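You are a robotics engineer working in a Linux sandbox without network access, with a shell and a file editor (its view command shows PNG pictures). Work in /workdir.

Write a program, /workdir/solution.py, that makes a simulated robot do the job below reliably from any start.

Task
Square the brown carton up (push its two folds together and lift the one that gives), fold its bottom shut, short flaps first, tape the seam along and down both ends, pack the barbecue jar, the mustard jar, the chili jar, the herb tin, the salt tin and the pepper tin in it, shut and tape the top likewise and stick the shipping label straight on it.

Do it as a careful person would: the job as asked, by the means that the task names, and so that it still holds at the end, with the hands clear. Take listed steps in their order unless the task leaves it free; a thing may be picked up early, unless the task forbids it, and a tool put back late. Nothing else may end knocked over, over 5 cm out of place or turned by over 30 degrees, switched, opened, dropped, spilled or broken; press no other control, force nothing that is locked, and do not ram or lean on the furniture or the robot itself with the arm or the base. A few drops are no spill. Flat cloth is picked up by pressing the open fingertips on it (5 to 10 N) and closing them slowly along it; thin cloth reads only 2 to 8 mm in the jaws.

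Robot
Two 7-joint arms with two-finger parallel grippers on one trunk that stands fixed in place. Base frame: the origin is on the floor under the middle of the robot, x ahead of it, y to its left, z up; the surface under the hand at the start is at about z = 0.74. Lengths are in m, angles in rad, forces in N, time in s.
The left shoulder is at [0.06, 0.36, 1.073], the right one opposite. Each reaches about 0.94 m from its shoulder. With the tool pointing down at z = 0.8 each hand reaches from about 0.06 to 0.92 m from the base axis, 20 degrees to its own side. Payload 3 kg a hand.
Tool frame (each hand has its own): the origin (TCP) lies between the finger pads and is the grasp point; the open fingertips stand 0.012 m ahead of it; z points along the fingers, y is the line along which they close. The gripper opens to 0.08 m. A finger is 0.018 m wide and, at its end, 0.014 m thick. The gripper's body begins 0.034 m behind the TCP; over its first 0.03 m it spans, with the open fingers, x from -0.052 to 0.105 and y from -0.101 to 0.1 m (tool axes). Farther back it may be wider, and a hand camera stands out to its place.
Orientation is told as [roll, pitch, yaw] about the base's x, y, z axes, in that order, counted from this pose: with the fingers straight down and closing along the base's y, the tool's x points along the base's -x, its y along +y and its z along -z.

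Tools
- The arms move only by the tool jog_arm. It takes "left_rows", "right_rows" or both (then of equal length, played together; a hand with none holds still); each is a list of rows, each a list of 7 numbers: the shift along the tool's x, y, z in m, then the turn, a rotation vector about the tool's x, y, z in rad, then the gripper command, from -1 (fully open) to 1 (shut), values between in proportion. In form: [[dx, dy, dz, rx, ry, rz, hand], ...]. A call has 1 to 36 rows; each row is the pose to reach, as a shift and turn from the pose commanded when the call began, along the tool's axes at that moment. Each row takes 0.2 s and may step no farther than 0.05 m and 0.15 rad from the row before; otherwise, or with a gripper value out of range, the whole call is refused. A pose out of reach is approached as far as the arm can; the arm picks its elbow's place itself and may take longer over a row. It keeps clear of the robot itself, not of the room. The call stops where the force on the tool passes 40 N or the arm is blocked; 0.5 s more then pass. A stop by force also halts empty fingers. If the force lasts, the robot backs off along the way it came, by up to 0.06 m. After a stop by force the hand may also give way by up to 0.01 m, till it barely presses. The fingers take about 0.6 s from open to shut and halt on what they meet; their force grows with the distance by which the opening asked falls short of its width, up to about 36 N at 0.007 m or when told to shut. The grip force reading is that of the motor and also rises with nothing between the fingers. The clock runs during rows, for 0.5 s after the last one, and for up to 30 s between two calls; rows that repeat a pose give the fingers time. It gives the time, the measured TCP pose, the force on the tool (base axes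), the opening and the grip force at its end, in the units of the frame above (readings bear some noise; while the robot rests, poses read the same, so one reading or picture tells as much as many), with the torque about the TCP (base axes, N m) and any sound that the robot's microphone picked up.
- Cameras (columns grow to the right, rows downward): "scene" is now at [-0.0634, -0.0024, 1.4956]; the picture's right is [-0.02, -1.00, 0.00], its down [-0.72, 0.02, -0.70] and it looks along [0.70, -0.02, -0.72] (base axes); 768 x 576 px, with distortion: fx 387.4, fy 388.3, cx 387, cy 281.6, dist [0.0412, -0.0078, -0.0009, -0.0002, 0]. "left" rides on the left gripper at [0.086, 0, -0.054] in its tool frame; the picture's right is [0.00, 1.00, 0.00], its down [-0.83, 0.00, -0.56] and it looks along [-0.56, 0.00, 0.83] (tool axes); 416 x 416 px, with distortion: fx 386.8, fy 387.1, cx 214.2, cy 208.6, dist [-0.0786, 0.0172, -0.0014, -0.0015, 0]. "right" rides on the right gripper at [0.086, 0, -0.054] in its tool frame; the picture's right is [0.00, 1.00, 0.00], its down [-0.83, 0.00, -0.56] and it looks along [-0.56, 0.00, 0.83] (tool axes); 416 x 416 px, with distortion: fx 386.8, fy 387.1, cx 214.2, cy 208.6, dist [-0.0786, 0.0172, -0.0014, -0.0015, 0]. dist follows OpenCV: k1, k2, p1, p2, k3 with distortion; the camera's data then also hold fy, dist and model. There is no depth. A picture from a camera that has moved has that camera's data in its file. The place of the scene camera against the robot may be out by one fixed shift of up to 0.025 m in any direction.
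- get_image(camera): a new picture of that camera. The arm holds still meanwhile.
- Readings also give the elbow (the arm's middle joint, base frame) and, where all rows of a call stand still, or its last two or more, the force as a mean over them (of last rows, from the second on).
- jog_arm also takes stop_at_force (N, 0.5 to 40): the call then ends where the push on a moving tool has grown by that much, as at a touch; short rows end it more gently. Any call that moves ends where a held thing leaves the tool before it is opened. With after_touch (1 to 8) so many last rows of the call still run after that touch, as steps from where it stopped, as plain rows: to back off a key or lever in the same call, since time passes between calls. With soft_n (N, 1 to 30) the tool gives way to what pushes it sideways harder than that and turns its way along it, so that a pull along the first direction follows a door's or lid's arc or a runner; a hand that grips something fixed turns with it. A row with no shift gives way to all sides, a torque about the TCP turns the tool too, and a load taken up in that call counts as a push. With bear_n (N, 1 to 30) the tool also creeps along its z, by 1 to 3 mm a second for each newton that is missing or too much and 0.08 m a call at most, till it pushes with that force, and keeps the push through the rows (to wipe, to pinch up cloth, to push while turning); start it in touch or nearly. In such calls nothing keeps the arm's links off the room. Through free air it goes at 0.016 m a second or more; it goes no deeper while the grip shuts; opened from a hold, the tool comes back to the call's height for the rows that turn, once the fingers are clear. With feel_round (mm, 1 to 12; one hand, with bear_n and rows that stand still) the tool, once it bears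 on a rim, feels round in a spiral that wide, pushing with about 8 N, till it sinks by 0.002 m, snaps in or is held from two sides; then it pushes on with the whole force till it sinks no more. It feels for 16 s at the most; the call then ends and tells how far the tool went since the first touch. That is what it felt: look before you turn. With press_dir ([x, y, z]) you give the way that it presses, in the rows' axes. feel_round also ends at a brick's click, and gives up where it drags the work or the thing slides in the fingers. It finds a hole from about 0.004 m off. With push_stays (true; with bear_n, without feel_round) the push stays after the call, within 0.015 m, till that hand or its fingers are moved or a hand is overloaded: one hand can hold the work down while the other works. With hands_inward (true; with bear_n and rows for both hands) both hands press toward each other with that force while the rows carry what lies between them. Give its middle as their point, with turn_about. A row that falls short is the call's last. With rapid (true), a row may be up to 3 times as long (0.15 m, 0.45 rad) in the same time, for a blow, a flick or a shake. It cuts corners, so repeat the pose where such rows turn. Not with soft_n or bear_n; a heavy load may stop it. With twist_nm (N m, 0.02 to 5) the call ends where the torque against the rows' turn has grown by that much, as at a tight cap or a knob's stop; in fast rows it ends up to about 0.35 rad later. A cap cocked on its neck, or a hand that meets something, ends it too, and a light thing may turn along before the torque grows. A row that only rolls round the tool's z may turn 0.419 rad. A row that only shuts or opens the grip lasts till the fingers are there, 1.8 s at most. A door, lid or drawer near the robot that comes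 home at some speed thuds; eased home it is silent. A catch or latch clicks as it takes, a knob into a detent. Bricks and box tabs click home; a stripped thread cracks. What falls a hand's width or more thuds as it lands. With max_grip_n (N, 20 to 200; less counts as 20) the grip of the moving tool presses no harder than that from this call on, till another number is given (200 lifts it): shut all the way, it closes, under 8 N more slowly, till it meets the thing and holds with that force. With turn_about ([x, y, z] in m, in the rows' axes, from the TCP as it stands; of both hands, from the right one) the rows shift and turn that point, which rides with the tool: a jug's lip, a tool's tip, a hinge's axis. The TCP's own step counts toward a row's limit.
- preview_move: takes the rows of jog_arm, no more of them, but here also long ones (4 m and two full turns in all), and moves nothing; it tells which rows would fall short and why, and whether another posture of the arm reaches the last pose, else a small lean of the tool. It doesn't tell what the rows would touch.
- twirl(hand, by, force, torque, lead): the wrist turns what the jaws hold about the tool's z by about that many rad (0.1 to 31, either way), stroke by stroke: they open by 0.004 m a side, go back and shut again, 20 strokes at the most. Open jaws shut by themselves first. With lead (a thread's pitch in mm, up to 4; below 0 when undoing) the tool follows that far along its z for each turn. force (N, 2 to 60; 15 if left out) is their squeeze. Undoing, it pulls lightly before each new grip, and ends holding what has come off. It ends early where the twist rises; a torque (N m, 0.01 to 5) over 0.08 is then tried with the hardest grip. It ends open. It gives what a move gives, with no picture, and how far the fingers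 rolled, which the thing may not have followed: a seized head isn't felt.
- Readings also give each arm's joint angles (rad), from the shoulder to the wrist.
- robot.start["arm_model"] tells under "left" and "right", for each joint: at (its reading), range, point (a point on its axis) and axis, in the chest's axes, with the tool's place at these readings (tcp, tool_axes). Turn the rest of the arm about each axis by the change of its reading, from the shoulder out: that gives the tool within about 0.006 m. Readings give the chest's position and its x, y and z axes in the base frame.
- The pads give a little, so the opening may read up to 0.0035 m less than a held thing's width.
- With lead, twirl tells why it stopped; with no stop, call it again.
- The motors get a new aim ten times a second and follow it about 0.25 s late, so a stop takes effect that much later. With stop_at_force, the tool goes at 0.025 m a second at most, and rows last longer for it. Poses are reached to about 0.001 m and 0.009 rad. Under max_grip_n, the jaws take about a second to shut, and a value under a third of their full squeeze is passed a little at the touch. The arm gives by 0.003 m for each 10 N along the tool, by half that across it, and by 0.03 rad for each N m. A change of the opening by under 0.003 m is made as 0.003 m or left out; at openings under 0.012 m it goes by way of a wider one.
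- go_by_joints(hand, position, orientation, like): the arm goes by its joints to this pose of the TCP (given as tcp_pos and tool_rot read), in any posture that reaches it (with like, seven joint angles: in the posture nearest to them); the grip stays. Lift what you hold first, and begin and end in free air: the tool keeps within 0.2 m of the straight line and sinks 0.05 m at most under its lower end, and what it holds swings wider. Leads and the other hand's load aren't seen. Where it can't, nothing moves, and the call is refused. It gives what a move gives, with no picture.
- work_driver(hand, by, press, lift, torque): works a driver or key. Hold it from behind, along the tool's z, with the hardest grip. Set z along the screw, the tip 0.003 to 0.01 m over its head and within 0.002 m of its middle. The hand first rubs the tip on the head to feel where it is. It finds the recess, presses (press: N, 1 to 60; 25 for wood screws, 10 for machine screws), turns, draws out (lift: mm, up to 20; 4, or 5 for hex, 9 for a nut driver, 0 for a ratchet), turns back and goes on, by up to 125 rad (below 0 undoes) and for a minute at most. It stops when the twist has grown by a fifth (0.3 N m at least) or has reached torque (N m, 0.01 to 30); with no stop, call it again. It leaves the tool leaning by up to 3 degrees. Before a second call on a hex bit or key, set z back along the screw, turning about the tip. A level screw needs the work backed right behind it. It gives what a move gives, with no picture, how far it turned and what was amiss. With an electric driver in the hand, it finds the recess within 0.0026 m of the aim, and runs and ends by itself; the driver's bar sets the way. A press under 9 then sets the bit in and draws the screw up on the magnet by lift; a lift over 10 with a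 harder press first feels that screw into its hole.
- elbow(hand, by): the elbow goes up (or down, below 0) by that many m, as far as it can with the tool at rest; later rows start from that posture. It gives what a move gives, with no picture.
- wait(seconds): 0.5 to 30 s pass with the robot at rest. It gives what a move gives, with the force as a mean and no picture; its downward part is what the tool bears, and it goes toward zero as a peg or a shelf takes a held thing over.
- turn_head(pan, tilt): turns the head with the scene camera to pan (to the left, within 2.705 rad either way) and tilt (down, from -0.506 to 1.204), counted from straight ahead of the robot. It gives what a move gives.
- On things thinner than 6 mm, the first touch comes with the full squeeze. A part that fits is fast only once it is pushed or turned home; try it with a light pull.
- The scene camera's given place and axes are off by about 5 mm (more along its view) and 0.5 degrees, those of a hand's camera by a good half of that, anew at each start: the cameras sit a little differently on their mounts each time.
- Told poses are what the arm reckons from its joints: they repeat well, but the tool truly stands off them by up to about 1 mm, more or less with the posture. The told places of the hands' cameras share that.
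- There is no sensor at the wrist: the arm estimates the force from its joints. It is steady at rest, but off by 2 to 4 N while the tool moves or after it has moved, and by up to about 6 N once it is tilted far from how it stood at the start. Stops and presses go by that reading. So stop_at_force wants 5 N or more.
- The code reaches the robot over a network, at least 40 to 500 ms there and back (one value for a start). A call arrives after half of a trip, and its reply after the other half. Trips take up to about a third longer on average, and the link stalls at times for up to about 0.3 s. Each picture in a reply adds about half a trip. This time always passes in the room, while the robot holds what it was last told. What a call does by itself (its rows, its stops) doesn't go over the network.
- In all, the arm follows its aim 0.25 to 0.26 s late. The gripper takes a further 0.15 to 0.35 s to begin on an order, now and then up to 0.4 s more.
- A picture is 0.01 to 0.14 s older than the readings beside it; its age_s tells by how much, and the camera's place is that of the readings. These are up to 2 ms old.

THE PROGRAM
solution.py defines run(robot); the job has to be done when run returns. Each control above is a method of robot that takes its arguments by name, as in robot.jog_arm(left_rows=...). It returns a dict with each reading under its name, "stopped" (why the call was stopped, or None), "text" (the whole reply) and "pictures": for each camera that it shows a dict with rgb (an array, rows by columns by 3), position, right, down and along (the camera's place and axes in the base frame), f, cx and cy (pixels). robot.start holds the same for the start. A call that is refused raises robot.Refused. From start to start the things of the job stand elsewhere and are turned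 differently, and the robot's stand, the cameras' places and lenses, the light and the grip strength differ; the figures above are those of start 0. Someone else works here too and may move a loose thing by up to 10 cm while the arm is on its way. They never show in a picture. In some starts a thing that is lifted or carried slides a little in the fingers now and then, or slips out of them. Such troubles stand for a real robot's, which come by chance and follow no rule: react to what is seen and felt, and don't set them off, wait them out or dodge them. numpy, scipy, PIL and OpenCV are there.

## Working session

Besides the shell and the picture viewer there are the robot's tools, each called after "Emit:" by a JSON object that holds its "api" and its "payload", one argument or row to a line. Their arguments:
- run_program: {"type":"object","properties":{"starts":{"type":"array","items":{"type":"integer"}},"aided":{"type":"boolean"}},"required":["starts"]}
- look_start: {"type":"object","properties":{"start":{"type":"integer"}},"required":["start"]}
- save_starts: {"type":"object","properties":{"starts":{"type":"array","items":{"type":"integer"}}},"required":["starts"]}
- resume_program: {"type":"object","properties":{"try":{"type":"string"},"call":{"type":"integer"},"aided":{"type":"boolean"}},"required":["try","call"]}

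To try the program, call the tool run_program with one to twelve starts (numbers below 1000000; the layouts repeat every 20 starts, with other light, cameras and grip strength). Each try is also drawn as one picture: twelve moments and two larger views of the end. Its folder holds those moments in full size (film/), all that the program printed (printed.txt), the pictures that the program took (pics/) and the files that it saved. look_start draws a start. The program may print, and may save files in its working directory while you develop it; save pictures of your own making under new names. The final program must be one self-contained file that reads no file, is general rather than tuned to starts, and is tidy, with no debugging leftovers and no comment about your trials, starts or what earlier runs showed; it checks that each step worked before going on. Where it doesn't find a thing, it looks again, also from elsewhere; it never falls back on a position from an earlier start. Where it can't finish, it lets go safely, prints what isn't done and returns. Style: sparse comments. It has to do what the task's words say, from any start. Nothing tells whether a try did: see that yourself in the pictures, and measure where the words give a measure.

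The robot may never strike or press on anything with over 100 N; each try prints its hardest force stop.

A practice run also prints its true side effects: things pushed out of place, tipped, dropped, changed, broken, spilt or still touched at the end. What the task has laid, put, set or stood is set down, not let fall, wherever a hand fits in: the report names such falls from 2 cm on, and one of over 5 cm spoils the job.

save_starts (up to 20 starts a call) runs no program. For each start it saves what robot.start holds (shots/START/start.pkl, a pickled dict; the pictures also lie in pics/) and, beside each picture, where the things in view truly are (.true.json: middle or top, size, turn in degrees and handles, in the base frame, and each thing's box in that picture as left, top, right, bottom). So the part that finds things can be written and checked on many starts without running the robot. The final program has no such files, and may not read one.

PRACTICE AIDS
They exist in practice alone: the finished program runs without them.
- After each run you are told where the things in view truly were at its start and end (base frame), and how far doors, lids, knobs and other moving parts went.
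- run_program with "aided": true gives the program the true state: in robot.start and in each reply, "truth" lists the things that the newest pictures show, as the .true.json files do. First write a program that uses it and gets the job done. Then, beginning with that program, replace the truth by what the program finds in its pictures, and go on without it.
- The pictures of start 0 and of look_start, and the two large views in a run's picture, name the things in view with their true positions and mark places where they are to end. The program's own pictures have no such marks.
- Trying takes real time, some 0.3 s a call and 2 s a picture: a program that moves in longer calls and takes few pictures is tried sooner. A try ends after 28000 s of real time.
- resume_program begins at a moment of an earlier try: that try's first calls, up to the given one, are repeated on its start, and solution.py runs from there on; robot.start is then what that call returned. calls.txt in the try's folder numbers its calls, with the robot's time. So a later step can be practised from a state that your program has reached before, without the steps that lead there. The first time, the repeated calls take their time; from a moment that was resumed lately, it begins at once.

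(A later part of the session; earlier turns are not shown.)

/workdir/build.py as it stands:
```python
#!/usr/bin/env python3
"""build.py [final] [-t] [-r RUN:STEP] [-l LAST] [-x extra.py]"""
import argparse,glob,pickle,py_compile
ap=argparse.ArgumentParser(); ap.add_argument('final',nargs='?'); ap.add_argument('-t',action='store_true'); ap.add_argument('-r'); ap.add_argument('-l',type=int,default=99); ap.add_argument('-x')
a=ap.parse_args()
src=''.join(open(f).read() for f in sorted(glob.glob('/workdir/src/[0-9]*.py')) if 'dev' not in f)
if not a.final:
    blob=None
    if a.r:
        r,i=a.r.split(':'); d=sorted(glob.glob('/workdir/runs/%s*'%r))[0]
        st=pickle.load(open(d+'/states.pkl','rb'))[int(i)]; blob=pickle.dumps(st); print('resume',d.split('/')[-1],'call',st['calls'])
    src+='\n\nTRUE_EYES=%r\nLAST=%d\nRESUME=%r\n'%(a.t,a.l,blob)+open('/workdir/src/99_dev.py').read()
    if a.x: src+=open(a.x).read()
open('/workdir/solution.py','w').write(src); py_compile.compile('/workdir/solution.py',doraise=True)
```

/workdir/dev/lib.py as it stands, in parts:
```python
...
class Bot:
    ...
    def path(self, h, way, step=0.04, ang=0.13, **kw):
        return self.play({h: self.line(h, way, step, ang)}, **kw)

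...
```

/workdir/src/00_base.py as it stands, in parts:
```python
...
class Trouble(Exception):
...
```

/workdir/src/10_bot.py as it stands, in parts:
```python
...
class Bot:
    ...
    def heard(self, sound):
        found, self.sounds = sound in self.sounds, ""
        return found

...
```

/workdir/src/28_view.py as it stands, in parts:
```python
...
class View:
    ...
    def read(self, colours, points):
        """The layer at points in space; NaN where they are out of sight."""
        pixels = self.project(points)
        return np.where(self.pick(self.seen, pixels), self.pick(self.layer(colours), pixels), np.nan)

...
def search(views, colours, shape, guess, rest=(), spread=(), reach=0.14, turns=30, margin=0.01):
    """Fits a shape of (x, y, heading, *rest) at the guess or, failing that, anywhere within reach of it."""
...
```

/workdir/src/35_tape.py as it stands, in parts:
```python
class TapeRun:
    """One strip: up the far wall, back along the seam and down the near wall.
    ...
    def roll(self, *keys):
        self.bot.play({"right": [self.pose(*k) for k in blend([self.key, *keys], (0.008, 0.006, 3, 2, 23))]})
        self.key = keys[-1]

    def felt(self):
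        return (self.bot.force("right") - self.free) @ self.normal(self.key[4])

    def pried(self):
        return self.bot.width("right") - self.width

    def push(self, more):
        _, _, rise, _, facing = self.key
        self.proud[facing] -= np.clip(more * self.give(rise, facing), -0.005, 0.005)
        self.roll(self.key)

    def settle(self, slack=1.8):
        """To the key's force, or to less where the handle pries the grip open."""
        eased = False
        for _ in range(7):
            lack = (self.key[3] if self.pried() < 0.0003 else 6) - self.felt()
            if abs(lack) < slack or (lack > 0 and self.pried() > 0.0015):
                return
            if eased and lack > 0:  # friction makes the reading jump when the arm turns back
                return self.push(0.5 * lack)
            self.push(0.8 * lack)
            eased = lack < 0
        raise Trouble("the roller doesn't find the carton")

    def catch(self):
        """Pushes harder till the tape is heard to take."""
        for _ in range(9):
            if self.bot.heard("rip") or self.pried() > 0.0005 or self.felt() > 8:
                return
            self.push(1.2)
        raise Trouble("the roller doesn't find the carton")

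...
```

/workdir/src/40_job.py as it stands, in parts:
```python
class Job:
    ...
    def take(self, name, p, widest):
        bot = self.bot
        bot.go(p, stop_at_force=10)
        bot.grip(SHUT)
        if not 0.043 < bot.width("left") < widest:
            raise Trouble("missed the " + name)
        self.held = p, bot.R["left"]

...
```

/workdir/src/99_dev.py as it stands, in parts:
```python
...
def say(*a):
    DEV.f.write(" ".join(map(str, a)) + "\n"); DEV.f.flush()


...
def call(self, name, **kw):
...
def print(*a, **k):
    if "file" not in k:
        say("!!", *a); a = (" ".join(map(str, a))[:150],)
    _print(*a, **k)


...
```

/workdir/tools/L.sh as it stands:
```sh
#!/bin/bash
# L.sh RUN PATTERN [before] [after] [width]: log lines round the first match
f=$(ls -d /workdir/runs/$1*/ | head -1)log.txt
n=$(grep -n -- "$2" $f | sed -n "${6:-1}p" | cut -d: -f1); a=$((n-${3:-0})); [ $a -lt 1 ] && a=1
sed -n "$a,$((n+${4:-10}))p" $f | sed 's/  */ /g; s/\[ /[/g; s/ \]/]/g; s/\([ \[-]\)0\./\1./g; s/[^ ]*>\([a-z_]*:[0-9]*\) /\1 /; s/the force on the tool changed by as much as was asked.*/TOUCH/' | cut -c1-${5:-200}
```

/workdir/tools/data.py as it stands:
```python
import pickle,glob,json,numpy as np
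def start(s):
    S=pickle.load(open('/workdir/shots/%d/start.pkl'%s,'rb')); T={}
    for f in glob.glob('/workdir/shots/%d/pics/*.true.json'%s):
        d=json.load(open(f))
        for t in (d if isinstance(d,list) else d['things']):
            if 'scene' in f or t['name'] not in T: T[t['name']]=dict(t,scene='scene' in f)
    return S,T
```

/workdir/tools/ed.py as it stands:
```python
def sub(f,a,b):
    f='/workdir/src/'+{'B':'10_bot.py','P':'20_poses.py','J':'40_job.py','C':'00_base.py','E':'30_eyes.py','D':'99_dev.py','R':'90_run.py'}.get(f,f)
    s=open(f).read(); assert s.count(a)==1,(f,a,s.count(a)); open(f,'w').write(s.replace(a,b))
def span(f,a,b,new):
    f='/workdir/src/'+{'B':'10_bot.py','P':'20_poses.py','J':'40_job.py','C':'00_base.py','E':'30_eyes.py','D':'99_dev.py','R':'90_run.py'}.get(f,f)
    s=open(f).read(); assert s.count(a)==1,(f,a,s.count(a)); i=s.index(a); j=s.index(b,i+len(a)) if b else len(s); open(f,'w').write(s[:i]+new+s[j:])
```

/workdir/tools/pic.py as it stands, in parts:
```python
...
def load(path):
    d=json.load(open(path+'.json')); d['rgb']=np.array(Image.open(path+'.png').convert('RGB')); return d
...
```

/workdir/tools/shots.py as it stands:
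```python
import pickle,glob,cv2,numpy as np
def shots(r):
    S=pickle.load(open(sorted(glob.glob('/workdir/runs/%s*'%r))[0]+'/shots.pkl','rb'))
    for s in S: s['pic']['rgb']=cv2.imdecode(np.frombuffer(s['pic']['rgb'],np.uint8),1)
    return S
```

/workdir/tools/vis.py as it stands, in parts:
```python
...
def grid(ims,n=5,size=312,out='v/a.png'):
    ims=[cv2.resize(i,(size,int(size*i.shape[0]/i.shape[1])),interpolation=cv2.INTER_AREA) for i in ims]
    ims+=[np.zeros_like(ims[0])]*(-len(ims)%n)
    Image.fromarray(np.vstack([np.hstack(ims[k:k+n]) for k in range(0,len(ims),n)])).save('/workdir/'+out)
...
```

View /workdir/v/a.png

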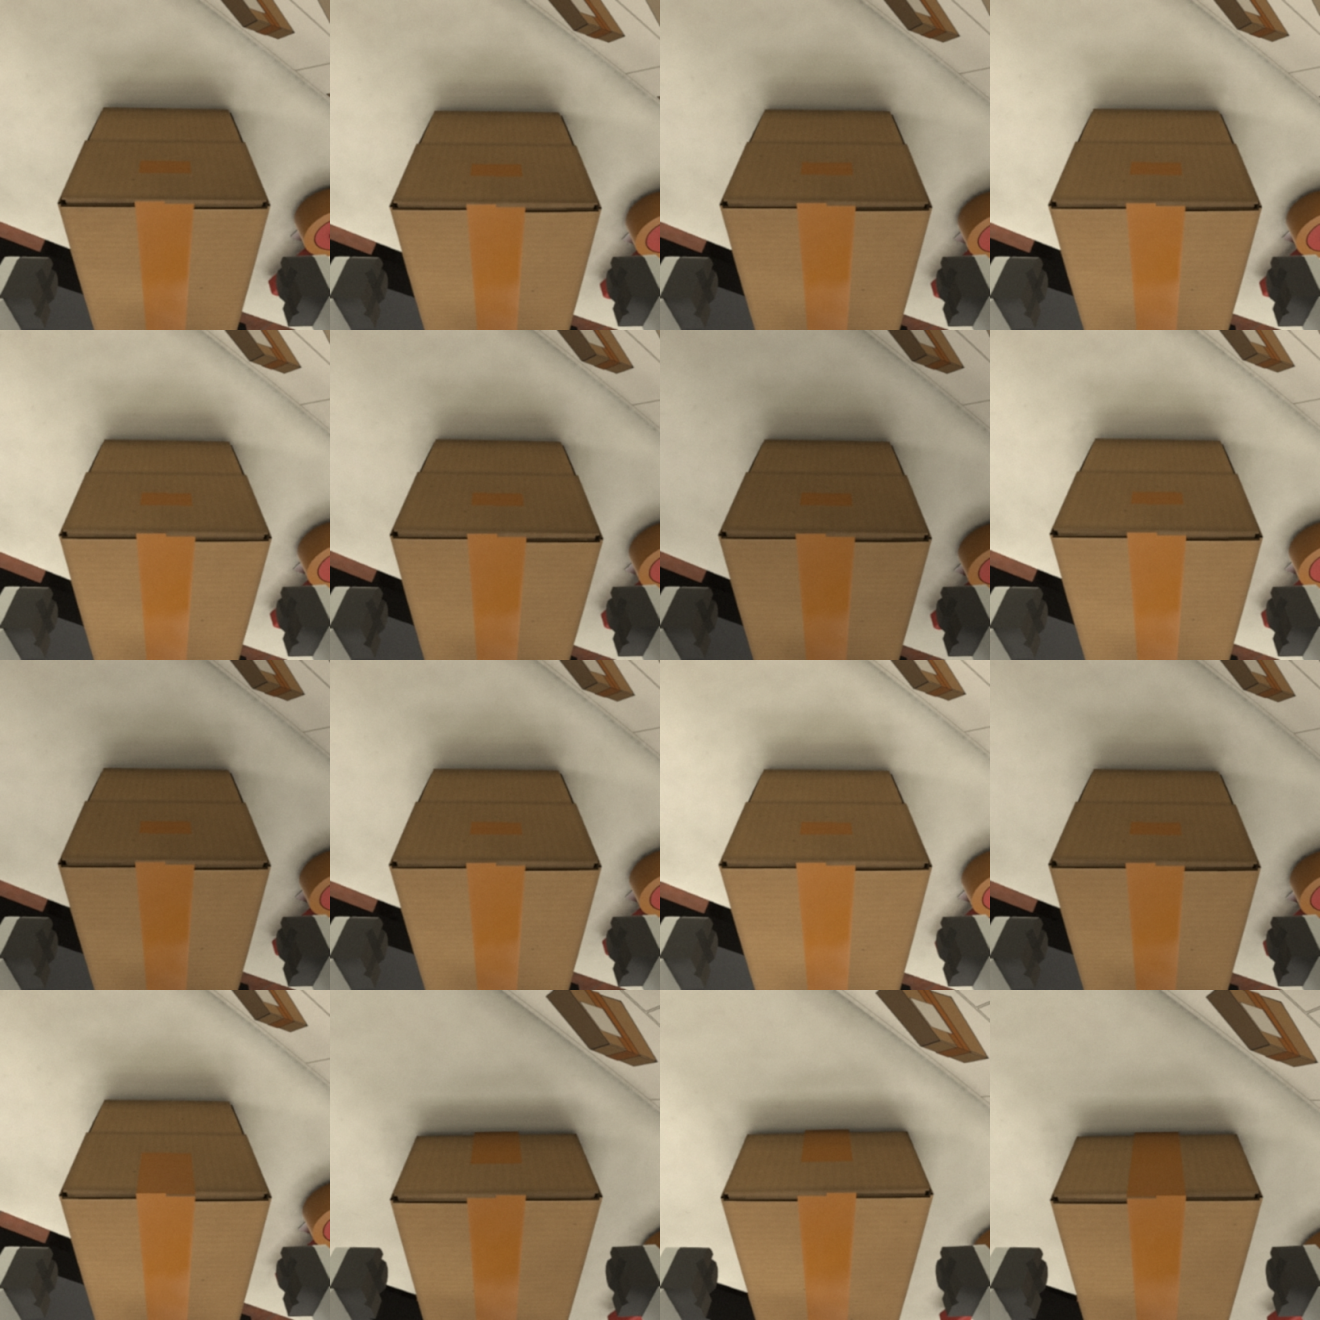

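```bash
cd /workdir && grep "tape:1787 \|^!!" runs/100_start117/log.txt | python3 -c "
import sys,re,numpy as np
for l in sys.stdin:
    if l.startswith('!!'): print(); continue
    m=re.search(r'r \[([^]]*)\] F\[([^]]*)\] w([\d.]+)',l); p=np.array(m[1].split(),float); F=np.array(m[2].split(),float)
    s=p[:2]@[.85,.527]
    if s>0.585 and p[2]<1.1: print('%.0f/%.0f F%.0f w%.1f%s |'%(s*1000,p[2]*1000%1000,F[:2]@[.85,.527],float(m[3])*1000,' RIP' if 'rip' in l else ''),end=' ')
"; echo; python3 - <<'EOF'
import sys; sys.path.insert(0,'/workdir/tools')
from vis import *
import re
rows=[]
for r in sorted(glob.glob('/workdir/runs/09[4]*')+glob.glob('/workdir/runs/100*')+glob.glob('/workdir/runs/08[56]*')):
    try: S=pickle.load(open(r+'/shots.pkl','rb'))
    except Exception: continue
    f=[s['read']['left_finger_force'] for s in S if 0.043<s['read']['left_grip_width']<0.056 and s['read']['left_finger_force']>10]
    L=open(r+'/log.txt').read()
    if f: rows.append((np.median(f),r[-7:].split('t')[-1],L.count("doesn't cover")))
print(' '.join('%.0f(%s)%s'%(f,r,'!'*n) for f,r,n in sorted(rows)))
EOF
```

```text
606/59 F-1 w22.0 | 593/58 F4 w22.4 | 592/59 F4 w22.4 | 590/59 F5 w22.6 RIP | 589/86 F4 w22.6 | 
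607/60 F-1 w22.0 | 594/59 F5 w22.2 | 592/59 F3 w22.4 | 589/58 F4 w22.6 | 589/87 F3 w22.6 | 
608/60 F0 w22.0 | 594/59 F4 w22.0 | 592/58 F4 w22.4 | 591/59 F4 w22.6 | 590/86 F4 w22.6 | 
609/59 F0 w22.0 | 596/58 F5 w22.0 | 594/58 F4 w22.2 | 592/58 F5 w22.4 | 590/58 F5 w22.6 RIP | 590/85 F4 w22.6 | 
609/60 F2 w22.0 | 595/59 F5 w22.0 | 594/59 F3 w22.4 | 591/58 F4 w22.4 | 590/59 F5 w22.6 | 589/86 F3 w22.8 | 
608/60 F-0 w22.0 | 595/58 F4 w22.0 | 592/58 F4 w22.4 | 591/58 F4 w22.6 | 590/86 F4 w22.6 | 
606/60 F-0 w22.0 | 593/59 F5 w22.4 | 591/59 F5 w22.4 | 589/59 F4 w22.6 RIP | 589/86 F3 w22.8 | 607/49 F1 w22.0 | 606/52 F0 w22.0 | 617/975 F1 w22.0 | 603/974 F4 w22.2 | 601/974 F5 w22.4 | 598/974 F4 w22.6 | 599/1 F4 w22.6 | 
608/50 F1 w22.0 | 607/52 F2 w22.0 | 618/975 F2 w22.0 | 602/975 F4 w22.0 RIP | 601/975 F4 w22.4 | 601/1 F4 w22.4 | 599/2 F5 w22.4 | 597/2 F4 w22.6 | 

20(117)!!!!!!! 24(114) 27(116) 27(63) 27(66) 27(52) 28(50) 29(78) 29(24) 30(48) 30(46) 31(55) 31(61) 32(105) 32(58) 32(115) 33(40) 33(70) 33(33) 33(65) 34(1042) 34(62) 35(77) 35(29) 35(27) 36(36) 36(107) 37(118) 38(112) 38(43) 38(106) 39(67) 39(111) 40(68) 40(72) 40(73) 41(45) 43(75) 43(69) 44(113) 44(22) 44(34) 44(37) 45(31)
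```

```bash
cd /workdir && cat > /tmp/x.py <<'EOF'

def catch(self):
    for k in range(14):
        say("   catch felt %.1f pried %.1f" % (self.felt(), self.pried() * 1000), self.bot.sounds)
        if self.pried() > 0.004:
            break
        self.push(1.2)
    self.bot.call("get_image", camera="scene"); self.bot.call("get_image", camera="right")
    raise SystemError
TapeRun.catch = catch
EOF
./build.py -r 100_start117:6 -l 6 -x /tmp/x.py
```

```text
resume 100_start117 call 189
```

Emit:
{"api": "resume_program", "payload": {
  "try": "100_start117",
  "call": 189,
  "aided": true
}}

```text
start 117: the program ran to its end; ended at 448 s after 65 calls; force stops 0; side effects: mo carton back bottom is still touched; mo carton front bottom is still touched; mo gun is still touched; picture: runs/101_start117/film.png
truly, at the start (base frame, m): brown carton middle [0.473, 0.074, 0.742], turned -98.0 degrees; barbecue jar middle [0.317, 0.351, 0.777], turned 178.0 degrees; brown carton inside top [0.429, 0.08, 0.828], turned -98.0 degrees; mustard jar middle [0.712, 0.281, 0.777], turned 137.0 degrees; chili jar middle [0.403, 0.285, 0.777], turned -18.0 degrees; herb tin middle [0.479, 0.374, 0.769], turned 121.0 degrees; salt tin middle [0.589, 0.377, 0.769], turned 112.0 degrees; pepper tin middle [0.516, 0.26, 0.769], turned -6.0 degrees; shipping label middle [0.524, -0.514, 0.815], turned -52.0 degrees; brown carton back top flap middle [0.543, -0.107, 0.752], turned to 0.0 degrees (shut 90.0, open 0.0); brown carton back wall middle [0.45, -0.094, 0.752], turned to 178.0 degrees (shut 90.0, open 0.0); brown carton back bottom flap middle [0.357, -0.082, 0.752], turned to 0.0 degrees (shut 90.0, open 0.0); brown carton front top flap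 middle [0.566, 0.061, 0.742], turned to 0.0 degrees (shut 90.0, open 0.0); brown carton left top flap middle [0.567, 0.097, 0.749], turned to 0.0 degrees (shut 90.0, open 0.0); brown carton left wall middle [0.478, 0.109, 0.749], turned to 2.0 degrees (shut 90.0, open 0.0); red tape gun middle [0.567, -0.295, 0.769], turned 5.0 degrees
truly, at the end (base frame, m): brown carton middle [0.474, 0.061, 0.876], turned -148.0 degrees; barbecue jar middle [0.317, 0.351, 0.777], turned 178.0 degrees; mustard jar middle [0.712, 0.281, 0.777], turned 137.0 degrees; chili jar middle [0.402, 0.471, 0.777], turned -18.0 degrees; herb tin middle [0.442, 0.381, 0.769], turned 123.0 degrees; salt tin middle [0.589, 0.377, 0.769], turned 112.0 degrees; pepper tin middle [0.521, 0.451, 0.769], turned -3.0 degrees; shipping label middle [0.524, -0.514, 0.815], turned -52.0 degrees; brown carton right bottom flap middle [0.452, -0.056, 0.923], turned to 90.0 degrees (shut 90.0, open 0.0); red tape gun middle [0.654, 0.064, 1.026], turned 42.0 degrees; brown carton back bottom flap middle [0.54, -0.052, 0.927], turned to 90.3 degrees (shut 90.0, open 0.0); brown carton right wall middle [0.415, -0.078, 0.876], turned to 89.0 degrees (shut 90.0, open 0.0); brown carton front bottom flap middle [0.497, 0.024, 0.927], turned to 90.3 degrees (shut 90.0, open 0.0); brown carton right top flap middle [0.415, -0.078, 0.786], turned to 0.0 degrees (shut 90.0, open 0.0); brown carton left wall middle [0.622, 0.05, 0.876], turned to 89.0 degrees (shut 90.0, open 0.0); brown carton front top flap middle [0.474, 0.061, 0.783], turned to 0.3 degrees (shut 90.0, open 0.0)
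truly, parts that move: brown carton back top flap turns from 90 (shut) to 0 (open) degrees: 0 at the start, -1 to 2.4 on the way, 1.7 at the end; brown carton back wall turns from 90 (shut) to 0 (open) degrees: 178 at the start, 47.1 to 178 on the way, 91 at the end; brown carton back bottom flap turns from 90 (shut) to 0 (open) degrees: 0 at the start, -109.8 to 90.3 on the way, 90.3 at the end; brown carton front top flap turns from 90 (shut) to 0 (open) degrees: 0 at the start, -0.5 to 2.6 on the way, 0.3 at the end; brown carton left top flap turns from 90 (shut) to 0 (open) degrees: 0 at the start, 0 to 0 on the way, -0 at the end; brown carton left wall turns from 90 (shut) to 0 (open) degrees: 2 at the start, 2 to 132.9 on the way, 89 at the end; brown carton left bottom flap turns from 90 (shut) to 0 (open) degrees: 0 at the start, 0 to 101.3 on the way, 90 at the end; brown carton front bottom flap turns from 90 (shut) to 0 (open) degrees: 0 at the start, -111 to 90.3 on the way, 90.3 at the end
FAILED in tape the bottom SystemError()
```

```bash
cd /workdir && grep -A1 "catch felt" runs/101_start117/log.txt | grep -v "^--" | sed 's/ q\[[^]]*\]//g; s/  */ /g; s/\([ \[-]\)0\./\1./g; s/attempt[^|]*|//' | paste - - | cut -c1-140; python3 - <<'EOF'
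import sys; sys.path.insert(0,'/workdir/tools')
from vis import *
S=shots('101_start117')
ims=[s['pic']['rgb'] for s in S[-3:]]
a=ims[0][120:320,280:480]; grid([cv2.resize(a,(416,416)),ims[1],ims[2]],3,416)
EOF
```

```text
 catch felt 4.9 pried .2 	 236 435.4  r [.658 .062 1.058] F[ 5 2 -4] w0.0224
 catch felt 5.4 pried .4 	 237 436.3  r [.656 .061 1.059] F[ 4 2 -4] w0.0228
 catch felt 4.4 pried .8 	 238 437.2  r [.654 .06 1.059] F[ 3 2 -4] w0.0230 >> heard: rip
 catch felt 3.8 pried 1.0 heard: rip	 239 438.0  r [.652 .059 1.059] F[ 3 2 -4] w0.0232
 catch felt 3.6 pried 1.2 heard: rip	 240 438.9  r [.651 .058 1.059] F[ 3 2 -4] w0.0234
 catch felt 4.1 pried 1.4 heard: rip	 241 439.8  r [.649 .057 1.059] F[ 5 2 -5] w0.0236
 catch felt 4.9 pried 1.6 heard: rip	 242 440.6  r [.647 .056 1.06 ] F[ 5 2 -4] w0.0238
 catch felt 5.2 pried 1.8 heard: rip	 243 441.5  r [.645 .055 1.059] F[ 5 2 -5] w0.0242
 catch felt 5.4 pried 2.2 heard: rip	 244 442.4  r [.643 .054 1.059] F[ 5 3 -4] w0.0244
 catch felt 5.5 pried 2.4 heard: rip	 245 443.2  r [.641 .052 1.059] F[ 4 2 -3] w0.0246
 catch felt 4.4 pried 2.6 heard: rip	 246 444.1  r [.639 .051 1.059] F[ 5 1 -4] w0.0248
 catch felt 4.8 pried 2.8 heard: rip	 247 445.0  r [.638 .05 1.059] F[ 4 1 -5] w0.0250
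 catch felt 3.8 pried 3.0 heard: rip	 248 445.9  r [.635 .049 1.059] F[ 3 2 -3] w0.0254
 catch felt 3.6 pried 3.4 heard: rip	 249 446.7  r [.635 .048 1.059] F[ 4 1 -4] w0.0256
```

View /workdir/runs/101_start117/film.png

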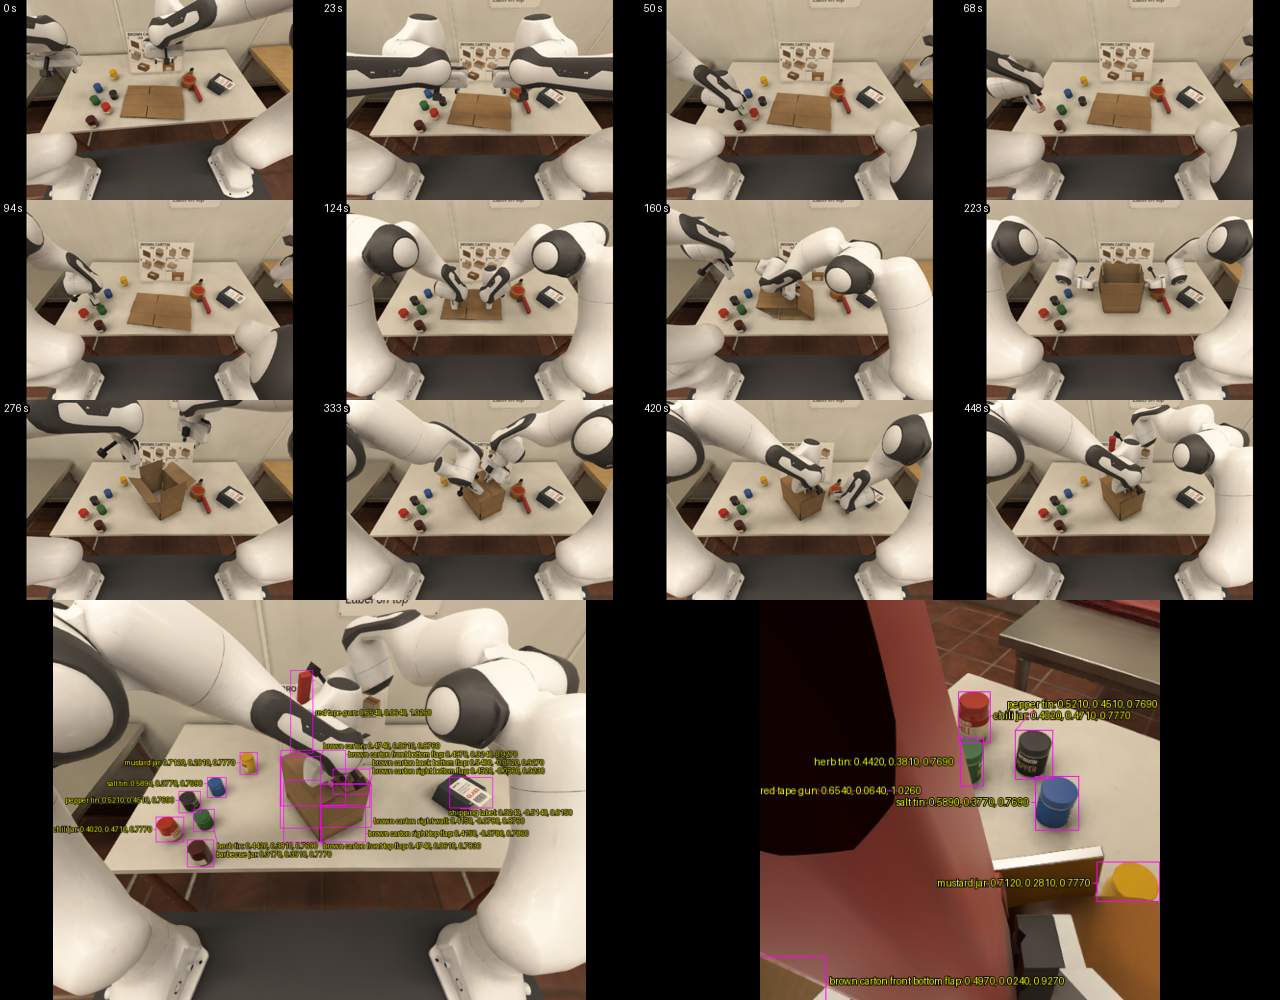

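```bash
cd /workdir && cat > /tmp/e.py <<'EOF'
import sys; sys.path.insert(0,'/workdir/tools')
from ed import *
span('35_tape.py','''        """Pushes harder till the tape is heard to take."""''','''        raise Trouble("the roller doesn't find the carton")

    def start''','''        """Pushes harder till the tape is heard to take; a weak grip that this pries open is eased again."""
        for _ in range(14):
            if self.bot.heard("rip") or self.pried() > 0.003 or self.felt() > 8:
                self.proud[90] += 8 * max(self.pried() - 0.0005, 0)
                return self.roll(self.key)
            self.push(1.2 if self.pried() < 0.0003 else 3)
''')
EOF
python3 /tmp/e.py; ./build.py -r 100_start117:6 -l 6; tools/L.sh 100_start111 "out of reach" 6 2 230; echo; tools/L.sh 100_start111 "!! stick" 9 1 230
```

```text
resume 100_start117 call 189
 633 1198.9 grip_gun:1589 | r [.519 -.408 .814] F[0 -1 -1] w0.0598 q[.2 .3 -.3 2.5 .2 .4 -.2]
 634 1200.9 grip_gun:1590 | r [.518 -.409 .785] F[0 -1 -1] w0.0598 q[.1 .4 -.2 2.5 .3 .3 -.3]
 635 1203.2 grip_gun:1591 | r [.518 -.409 .785] F[0 0 2] w0.0218 q[.1 .4 -.2 2.5 .2 .3 -.3]
 636 1205.2 slide_gun:1600 | r [.518 -.449 .785] F[-2 2 -1] w0.0218 q[.1 .4 -.2 2.5 .2 .3 -.4]
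 637 1207.0 slide_gun:1601 | r [.518 -.449 .785] F[0 0 -1] w0.0598 q[.1 .4 -.2 2.5 .3 .3 -.4]
 638 1208.8 stand_over:1098 | r [.519 -.449 .961] F[0 -1 -2] w0.0598 q[.1 -.1 -.3 2.5 -. .8 -.2]
 639 1210.8 stand_over:1099 | l [.398 .127 1.001] F[-1 1 -4] w0.0801 q[2. -.6 -1.4 2.3 2.9 -.6 -3.5] | r [.532 -.391 .981] F[0 -1 0] w0.0798 q[.2 -.1 -.3 2.4 -. .8 -.4] >> left hand out of reach, approached as far as the arm can: 
!! tape the top: a move fell short (out of reach)
 640 1212.2 let_go:1002 | l [.398 .127 1.001] F[-1 1 -4] w0.0801 q[2. -.6 -1.4 2.3 2.9 -.6 -3.5] | r [.532 -.391 .98] F[-1 -1 -1] w0.0798 q[.2 -.1 -.3 2.4 -. .8 -.4]

 709 1334.2 lay_label:1830 | r [.481 -.043 .89] F[1 -1 0] w0.0003 q[.4 .3 .3 2.6 .2 -.3 1.3]
 710 1336.0 lay_label:1831 | l [.544 .005 .874] F[-1 -1 -3] w0.0000 q[.2 .5 .4 2. .1 .8 -2.]
 711 1337.7 lay_label:1832 | l [.544 .006 .859] F[-1 -1 -3] w0.0000 q[.2 .5 .4 2. .1 .8 -2.]
 712 1339.3 lay_label:1833 | l [.544 .006 .859] F[-6 2 10] w0.0000 q[.2 .5 .3 2. .1 .8 -2.]
 713 1340.9 lay_label:1834 | r [.48 -.044 .89] F[0 -2 0] w0.0122 q[.4 .3 .3 2.6 .3 -.3 1.3]
 714 1343.6 lay_label:1836 | r [.461 -.059 .89] F[-1 0 -1] w0.0122 q[.2 .2 .5 2.7 .3 -.4 1.3]
 715 1346.9 lay_label:1837 | r [.413 -.097 .99] F[0 0 0] w0.0122 q[-1.2 .3 2.1 2.6 1.9 -.4 -.2]
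 716 1348.7 lay_label:1838 | l [.559 .118 .953] F[-2 -1 -2] w0.0000 q[.1 .2 .3 2.1 .2 1. -2.2]
 717 1350.3 lay_label:1839 | r [.413 -.096 .989] F[-1 -1 -2] w0.0122 q[-.5 .1 1.3 2.2 2.8 -.6 -1.3] >> right hand out of reach, approached as far as the arm can: row 3 (row 3: joint 5, 6 at its end (1 is at the shoulder); short by
!! stick the label on: a move fell short (out of reach)
 718 1351.6 let_go:1002 | l [.559 .118 .952] F[-1 -1 -1] w0.0000 q[.1 .2 .3 2.1 .2 1. -2.2] | r [.413 -.096 .989] F[-1 -1 -2] w0.0122 q[-.5 .1 1.3 2.2 2.8 -.6 -1.3]
```

```bash
cd /workdir && sed -n '/=== 17/,/^!!/p' runs/100_start111/log.txt | grep " l \[" | sed 's/ | r .*//; s/  */ /g; s/\([ \[-]\)0\./\1./g; s/[^ ]*>\([a-z_]*:[0-9]*\) /\1 /' | tail -14 | cut -c1-130; echo; tools/L.sh 100_start112 "!! tape the top" 3 45 170 | sed 's/ q\[[^]]*\]//g'; echo; tools/L.sh 100_start115 "!! put the tape gun" 8 12 170| sed 's/ q\[[^]]*\]//g'
```

```text
 564 1071.4 press_seam:1751 | l [.426 .093 .968] F[-1 0 -2] w0.0759 q[-.4 -.2 1.1 2.5 .3 .8 1.1]
 565 1073.0 press_seam:1751 | l [.428 .094 .967] F[ 0 1 -1] w0.0759 q[-. -.2 .7 2.5 .2 .8 1.2]
 566 1074.9 press_seam:1751 | l [.427 .093 .967] F[1 2 0] w0.0759 q[ .4 -.1 .2 2.5 . .8 1.3]
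 567 1076.5 press_seam:1751 | l [ .427 -.033 .967] F[ 0 1 -1] w0.0759 q[ .5 .1 .3 2.2 -.1 .8 1.5]
 568 1077.9 press_seam:1752 | l [ .427 -.033 .919] F[ 0 0 -1] w0.0759 q[ .5 .2 .3 2.3 -.1 .7 1.5]
 569 1079.3 press_seam:1753 | l [ .427 -.034 .907] F[0 1 0] w0.0759 q[ .5 .2 .3 2.3 -.1 .7 1.6]
 570 1083.5 press_seam:1754 | l [ .427 -.034 .857] F[-3 1 9] w0.0268 q[ .5 .3 .3 2.3 -.2 .6 1.6]
 571 1085.2 press_seam:1755 | l [ .427 -.034 .857] F[-5 4 17] w0.0270 q[ .5 .3 .3 2.3 -.2 .6 1.6]
 609 1153.1 hold_box:1761 | l [.412 .101 .913] F[ 0 -1 -2] w0.0754 q[ 1.8 -.1 -1. 2.6 2.1 . -2.3]
 610 1155.2 hold_box:1762 | l [.442 .061 .868] F[ 0 3 -1] w0.0754 q[ 1.8 .4 -1. 2.5 2.1 .4 -2. ]
 611 1157.0 hold_box:1763 | l [.442 .061 .859] F[-1 4 21] w0.0754 q[ 1.8 .4 -1. 2.5 2.1 .4 -2. ]
 612 1158.6 hold_box:1764 | l [.442 .061 .859] F[-1 3 18] w0.0754 q[ 1.8 .4 -1. 2.5 2.1 .4 -2. ]
 625 1183.7 tape:1792 | l [.412 .1 .953] F[-2 1 -1] w0.0754 q[ 1.9 -.3 -1.1 2.6 1.9 -.2 -2.1]
 639 1210.8 stand_over:1099 | l [.398 .127 1.001] F[-1 1 -4] w0.0801 q[ 2. -.6 -1.4 2.3 2.9 -.6 -3.5]

 590 1027.3 grip_gun:1590 | r [.559 -.403 .769] F[0 -1 -1] w0.0600
 591 1028.8 grip_gun:1591 | r [.558 -.403 .769] F[0 1 2] w0.0219
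 592 1030.3 take_gun:1616 | r [.558 -.404 .874] F[0 -2 -1] w0.0000 >> stopped in row 4 (right hand): the held thing left the tool; the command
!! tape the top: a move fell short (stopped in row 4 (right hand): the held thing left the tool; the commanded pose is now the measured one)
 593 1031.5 let_go:1002 | l [.456 -.089 .857] F[-1 0 16] w0.0276 | r [.558 -.403 .875] F[0 -1 0] w0.0000
 594 1033.0 let_go:1018 | l [.457 -.091 .857] F[0 -4 13] w0.0466 | r [.558 -.404 .875] F[0 -1 -1] w0.0200
 595 1034.3 let_go:1019 | l [.455 -.089 .91] F[0 -1 -1] w0.0479 | r [.55 -.404 .933] F[0 -1 -2] w0.0200
 596 1035.8 let_go:1020 | l [.456 -.089 1.063] F[-1 -1 -1] w0.0476 | r [.55 -.404 1.07] F[0 -2 -3] w0.0200
 597 1039.8 stand_over:1099 | l [.422 .099 1.054] F[0 -1 1] w0.0796 | r [.601 -.201 1.061] F[0 -2 -2] w0.0796
 598 1040.7 stand_over:1099 | l [.423 .088 1.061] F[-1 0 0] w0.0796 | r [.6 -.191 1.061] F[-1 -1 -2] w0.0796
 see box [.513 -.051 31.953] L0.60 S0.56 .98 err 0 mm -.0 deg [44. 45. 90. 90.] | btf=44.8 ftf=44 ltf=87.6 rtf=87.7
 601 1043.3 park:1033 | l [.424 .109 1.061] F[-2 0 0] w0.0796
 602 1046.1 park:1033 | l [.3 .499 1.131] F[-1 -1 1] w0.0796
 603 1048.1 park:1033 | l [.3 .5 1.13] F[-1 1 0] w0.0796
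 604 1049.1 park:1033 | l [.3 .5 1.131] F[0 1 -1] w0.0796
 605 1050.0 seek:1038 | r [.599 -.191 1.1] F[0 0 -3] w0.0796
 606 1054.0 seek:1038 | r [.386 -.403 1.099] F[0 -1 -1] w0.0596
 607 1054.9 seek:1038 | r [.389 -.404 1.099] F[-3 -1 -1] w0.0596
 see dropped_gun [.557 -.415 7.776] L0.96 S0.65 .08 err 2 mm .8 deg 0 | {'centre': [.588, -.394, .769], 'yaw': 7.0, 'tilt': 0, 'call': 608}
 609 1059.8 stand_over:1099 | l [.426 .099 1.062] F[-2 0 0] w0.0796 | r [.601 -.202 1.06] F[-1 0 -1] w0.0796
 610 1061.4 stand_over:1099 | l [.426 .099 1.061] F[0 -1 1] w0.0796
 611 1062.9 stand_over:1099 | l [.426 .099 1.061] F[-1 -1 0] w0.0796
 612 1063.9 stand_over:1099 | l [.426 .089 1.062] F[-1 0 -1] w0.0796 | r [.601 -.191 1.062] F[-1 -2 -1] w0.0796
 see box [.513 -.051 31.903] S0.98 .98 err 0 mm -.1 deg [44. 45. 90. 90.] | btf=44.8 ftf=44 ltf=87.6 rtf=87.7
 615 1065.6 stand_beside:1104 | r [.601 -.21 1.061] F[-2 -2 -1] w0.0796
 616 1066.9 stand_beside:1104 | r [.656 -.279 1.045] F[-2 -1 -1] w0.0796
 617 1067.9 stand_beside:1104 | r [.657 -.281 1.045] F[-1 -2 -3] w0.0796
 618 1071.0 press_seam:1751 | l [.454 .02 .966] F[-1 0 -1] w0.0756
 619 1073.1 press_seam:1751 | l [.453 -.087 .966] F[0 0 0] w0.0756
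 620 1075.2 press_seam:1752 | l [.453 -.087 .919] F[-1 -1 0] w0.0756
 621 1076.6 press_seam:1753 | l [.454 -.088 .907] F[0 0 2] w0.0757
 622 1080.7 press_seam:1754 | l [.454 -.088 .857] F[-1 0 8] w0.0291
 623 1082.2 press_seam:1755 | l [.454 -.088 .857] F[-3 1 15] w0.0291
 624 1083.6 stand_beside:1104 | r [.655 -.389 1.045] F[-2 0 -1] w0.0796
 625 1084.6 stand_beside:1104 | r [.655 -.389 1.045] F[-2 0 -2] w0.0796
 626 1085.9 stand_beside:1104 | r [.657 -.28 1.045] F[-1 -2 -2] w0.0796
 see box [.51 -.05 31.869] S0.84 .84 err 2 mm -.1 deg [90. 90. 90. 90.] | 
 628 1087.6 seek:1038 | r [.656 -.389 1.045] F[-2 0 -1] w0.0796
 629 1090.9 seek:1038 | r [.606 -.625 .996] F[-1 0 -1] w0.0596
 630 1091.9 seek:1038 | r [.607 -.625 .995] F[0 -2 0] w0.0596
 see label [.643 -.608 24.455] L0.68 S0.69 .69 err 1 mm .5 deg 
 632 1094.2 seek:1038 | r [.537 -.417 .988] F[0 -1 -2] w0.0596
 633 1095.1 seek:1038 | r [.538 -.418 .991] F[0 -1 -2] w0.0596
 see gun [.557 -.416 7.849] S0.98 .98 
 635 1097.1 grip_gun:1589 | r [.557 -.415 .815] F[0 -2 -1] w0.0596
 636 1099.7 grip_gun:1590 | r [.557 -.414 .769] F[-2 -2 0] w0.0596
 637 1101.4 grip_gun:1591 | r [.556 -.414 .769] F[-2 -1 0] w0.0219
 638 1103.5 take_gun:1616 | r [.558 -.416 .975] F[0 0 -6] w0.0219
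 639 1107.0 tape:1787 | r [.655 -.39 1.053] F[-2 -3 -6] w0.0219

 367 715.5 seek:1038 | r [.501 -.45 .995] F[1 1 0] w0.0600
 368 716.5 seek:1038 | r [.502 -.451 .995] F[0 3 2] w0.0600
 see label [.541 -.457 -8.778] L0.71 S0.68 .68 err 0 mm -.8 deg 
 370 718.8 seek:1038 | r [.508 -.348 .99] F[-2 0 1] w0.0600
 371 719.8 seek:1038 | r [.507 -.347 .99] F[1 0 0] w0.0600
 see gun [.526 -.342 17.79] S0.98 .98 err 0 mm -.2 deg 
 373 722.1 grip_gun:1589 | r [.525 -.341 .814] F[1 0 2] w0.0600
 374 724.2 grip_gun:1590 | r [.527 -.341 .794] F[1 2 2] w0.0597 >> stopped in row 1 (right hand): TOUCH
!! put the tape gun back: a move fell short (stopped in row 1 (right hand): TOUCH
 375 725.5 let_go:1002 | l [.689 .131 1.061] F[0 2 0] w0.0802 | r [.526 -.34 .794] F[2 1 1] w0.0597
 376 727.0 let_go:1018 | l [.689 .131 1.061] F[-1 2 0] w0.0802 | r [.525 -.337 .794] F[-2 11 2] w0.0783
 377 728.4 let_go:1019 | l [.689 .131 1.121] F[0 0 -1] w0.0802 | r [.526 -.341 .853] F[2 2 0] w0.0798
 378 730.5 let_go:1020 | r [.525 -.342 1.069] F[0 0 -1] w0.0798
 379 734.8 stand_over:1099 | l [.433 .178 1.146] F[1 1 0] w0.0802 | r [.603 -.125 1.146] F[1 0 0] w0.0798
 380 735.8 stand_over:1099 | l [.432 .169 1.146] F[0 2 0] w0.0802 | r [.603 -.113 1.147] F[2 -1 1] w0.0798
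 see box [.518 .027 30.99] S0.80 .80 err 1 mm -.0 deg [91. 90. 90. 90.] | bw=92.1 lw=87.9 rw=87.9
 383 737.9 park:1033 | l [.432 .186 1.146] F[0 0 0] w0.0802
 384 741.1 park:1033 | l [.299 .499 1.132] F[0 2 0] w0.0802
 385 743.8 park:1033 | l [.3 .5 1.13] F[0 1 0] w0.0802
 386 744.8 park:1033 | l [.3 .5 1.13] F[0 1 0] w0.0802
 387 748.9 seek:1038 | r [.357 -.342 1.1] F[2 1 1] w0.0597
```

```bash
cd /workdir && tools/L.sh 100_start112 "40 N\|passed\|force on the tool passed\|blocked" 8 8 220 | sed 's/ q\[[^]]*\]//g' | head -30; grep -n ">> stopped" runs/100_start112/log.txt | grep -v "as much as" | cut -c1-250; echo; tools/L.sh 100_start115 "!! tape the bottom" 2 40 150 2 | sed 's/ q\[[^]]*\]//g' | grep -v "seek\|park\|stand_"; grep -c "" /dev/null; grep "see gun\|see dropped\|^===\|^!!" runs/100_start115/log.txt | sed -n 7,34p | cut -c1-150
```

```text
 39 61.8 hover:1230 | l [.573 .186 .96] F[-1 -1 -2] w0.0755
 40 62.7 hover:1230 | l [.573 .185 .96] F[-1 -1 0] w0.0755
 41 64.0 pick:1237 | l [.573 .185 .85] F[0 -1 0] w0.0755
 see item mustard jar [.573 .186 .] L1.00 .77 err 0 mm .0 deg 
 43 66.7 take:1245 | l [.574 .186 .809] F[0 0 1] w0.0755
 44 69.1 take:1246 | l [.574 .186 .809] F[0 0 0] w0.0500
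 45 71.7 set_aside:1270 | l [.595 .279 .9] F[1 0 -2] w0.0500
 46 73.0 set_down:1254 | l [.595 .278 .829] F[0 0 -2] w0.0500
 47 75.4 set_down:1255 | l [.595 .279 .809] F[-1 0 -1] w0.0500 >> stopped in row 8 (left hand): the force on the tool passed its limit at 40 N (the readings are from after the stop); the comman
 48 77.0 set_down:1256 | l [.595 .279 .809] F[0 0 1] w0.0591
 49 78.7 set_down:1258 | l [.593 .279 .96] F[0 0 0] w0.0591
 50 80.9 hover:1230 | l [.398 .166 .96] F[0 -1 -1] w0.0761
 51 81.8 hover:1230 | l [.399 .166 .96] F[-2 -1 0] w0.0761
 see item barbecue jar [.399 .166 .] L1.00 .74 err 0 mm .0 deg 
 53 83.3 hover:1230 | l [.399 .166 .96] F[-2 -1 0] w0.0761
 54 84.2 hover:1230 | l [.399 .166 .96] F[-2 -1 0] w0.0761
 55 85.5 pick:1237 | l [.399 .165 .849] F[-1 -2 0] w0.0761
60: 47  75.4 r_site:1346>set_aside:1272>set_down:1255 | l [0.595 0.279 0.809] F[-1 0 -1] w0.0500 q[-0.  0.4 0.1 2.2 -0.1 0.5 -0.6]  >> stopped in row 8 (left hand): the force on the tool passed its limit at 40 N (the readings are from after the stop)
415: 400 718.3 attempt:993>tried:985>pack:1383     | l [0.494 0.358 0.936] F[-1 0 1] w0.0284 q[ 0.1 -0.1 -0.1 2.6 -0.  0.7 -0.9]  >> stopped in row 5 (left hand): the held thing left the tool; the commanded pose is now the measured one
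453: 436 763.6 attempt:993>tried:985>pack:1384     | l [0.501 0.246 0.968] F[-2 0 0] w0.0154 q[-0.1 -0.1 0.3 2.5 0.1 0.8 -0.8]  >> heard: thud  >> stopped in row 3 (left hand): the held thing left the tool; the commanded pose is now the measured one
612: 592 1030.3 pt:993>tried:985>tape:1785>take_gun:1616 | r [ 0.558 -0.404 0.874] F[ 0 -2 -1] w0.0000 q[-0.4 0.2 0.3 2.6 -0.1 0.1 -0.1]  >> stopped in row 4 (right hand): the held thing left the tool; the commanded pose is now the measured one

 324 643.0 return_gun:1634 | r [.339 -.175 1.147] F[-1 0 -6] w0.0220
 325 646.6 return_gun:1634 | r [.524 -.268 1.029] F[1 1 0] w0.0000 >> heard: thud >> stopped in row 13 (right hand): the hel
!! tape the bottom: a move fell short (stopped in row 13 (right hand): the held thing left the tool; the commanded pose is now the measured one)
 326 648.0 let_go:1002 | l [.459 .125 1.036] F[0 0 0] w0.0749 | r [.524 -.268 1.029] F[1 1 0] w0.0000 q[. -.3 .2 2.6 .1 .
 327 649.7 let_go:1018 | l [.459 .125 1.036] F[0 0 0] w0.0802 | r [.524 -.268 1.029] F[1 1 0] w0.0201 q[. -.3 .2 2.6 .1 .
 328 651.1 let_go:1019 | l [.45 .141 1.091] F[0 0 -1] w0.0802 | r [.517 -.27 1.088] F[0 0 -1] w0.0201 q[.1 -.4 .1 2.5 .1 .
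 see box [.518 .028 30.824] S0.82 .82 err 1 mm -.2 deg [90. 90. 90. 90.] | bw=92.1 lw=87.9 rw=87.9
 see dropped_gun [.613 -.342 17.754] L0.92 S0.56 .07 0 | {'centre': [.529, -.257, .769], 'yaw': 1.0, 'tilt': 0, 'call': 264}
 see dropped_gun [.614 -.341 17.724] L0.99 S0.52 .06 err 0 mm -.3 deg 0 | {'centre': [.642, -.315, .769], 'yaw': 18.0, 'tilt': 0, 'call': 342}
 343 677.4 touch_gun:1671 | r [.679 -.319 1.039] F[0 0 0] w0.0095
 344 678.5 touch_gun:1671 | r [.679 -.321 1.041] F[0 1 1] w0.0095
 345 680.6 touch_gun:1672 | r [.68 -.322 .822] F[1 -1 0] w0.0095
 346 682.5 touch_gun:1673 | r [.68 -.321 .81] F[-1 0 0] w0.0095 >> stopped in row 5 (right hand): TOUCH
 347 684.1 touch_gun:1674 | r [.68 -.321 .81] F[-5 -2 13] w0.0095
 348 686.8 drag_gun:1678 | r [.593 -.321 .81] F[5 1 10] w0.0091
 see dropped_gun [.525 -.341 17.687] L0.99 S0.57 .07 err 0 mm -.3 deg 0 | {'centre': [.553, -.315, .769], 'yaw': 18.0, 'tilt': 0, 'call': 352}
 see box [.518 .028 31.058] S0.83 .83 err 1 mm .1 deg [90. 90. 90. 90.] | bw=92.1 lw=87.9 rw=87.9
 358 702.8 is_taped:1772 | l [.433 .177 1.147] F[0 -1 0] w0.0802 | r [.602 -.123 1.145] F[1 1 1] w0.0798 q[.3 .1 .1 1.8 -.
 359 706.2 is_taped:1772 | l [.69 .177 1.059] F[-1 0 0] w0.0802 | r [.347 -.123 1.058] F[1 0 2] w0.0798 q[.3 -.6 .3 2.6 .2
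 360 707.5 is_taped:1772 | l [.689 .13 1.061] F[0 1 0] w0.0802 | r [.346 -.075 1.06] F[0 1 0] w0.0798 q[.4 -.5 .4 2.5 .2 1
 see taped 1.00
 see taped 1.00
 see taped 1.00
 see taped 1.00
=== 7 put the tape gun back (after call 362)
0
=== 5 fold the bottom shut (after call 172)
=== 6 tape the bottom (after call 217)
   see gun  [ 0.524 -0.268 12.837] S0.98 0.98  
!! tape the bottom: a move fell short (stopped in row 5 (right hand): the held thing left the tool; the commanded pose is now the measured one)
   see dropped_gun  [ 0.495 -0.275  0.834] L1.00 S0.71 0.12 err 0 mm -0.2 deg  0 | {'centre': [0.529, -0.257, 0.769], 'yaw': 1.0, 'tilt': 0, 'call': 2
   see gun  [ 0.495 -0.275  0.891] S0.99 0.99  
!! tape the bottom: a move fell short (stopped in row 13 (right hand): the held thing left the tool; the commanded pose is now the measured one)
   see dropped_gun  [ 0.613 -0.342 17.754] L0.92 S0.56 0.07   0 | {'centre': [0.529, -0.257, 0.769], 'yaw': 1.0, 'tilt': 0, 'call': 264}
   see dropped_gun  [ 0.614 -0.341 17.724] L0.99 S0.52 0.06 err 0 mm -0.3 deg  0 | {'centre': [0.642, -0.315, 0.769], 'yaw': 18.0, 'tilt': 0, 'call': 
   see dropped_gun  [ 0.525 -0.341 17.687] L0.99 S0.57 0.07 err 0 mm -0.3 deg  0 | {'centre': [0.553, -0.315, 0.769], 'yaw': 18.0, 'tilt': 0, 'call': 
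=== 7 put the tape gun back (after call 362)
   see gun  [ 0.526 -0.341 17.78 ] S0.98 0.98 err 0 mm -0.2 deg 
   see gun  [ 0.526 -0.342 17.79 ] S0.98 0.98 err 0 mm -0.2 deg 
!! put the tape gun back: a move fell short (stopped in row 1 (right hand): the force on the tool changed by as much as was asked; the commanded pose 
   see dropped_gun  [ 0.526 -0.341 17.661] L0.99 S0.51 0.06 err 0 mm -0.3 deg  0 | {'centre': [0.553, -0.315, 0.769], 'yaw': 18.0, 'tilt': 0, 'call': 
   see gun  [ 0.526 -0.341 17.804] S0.98 0.98 err 1 mm -0.2 deg 
   see gun  [ 0.526 -0.341 17.803] S0.99 0.99 err 0 mm -0.2 deg 
   see gun  [ 0.508 -0.284 17.889] S0.98 0.98 err 0 mm -0.1 deg 
   see gun  [ 0.526 -0.268 13.147] S0.98 0.98 err 1 mm 0.1 deg 
=== 8 turn the carton upright (after call 421)
=== 9 open the top flaps (after call 445)
=== 10 pack the barbecue jar (after call 471)
!! pack the barbecue jar: the barbecue jar has moved
=== 11 pack the mustard jar (after call 525)
=== 12 pack the chili jar (after call 549)
!! pack the chili jar: a move fell short (stopped in row 4 (left hand): the held thing left the tool; the commanded pose is now the measured one)
=== 13 pack the herb tin (after call 606)
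=== 14 pack the salt tin (after call 630)
```

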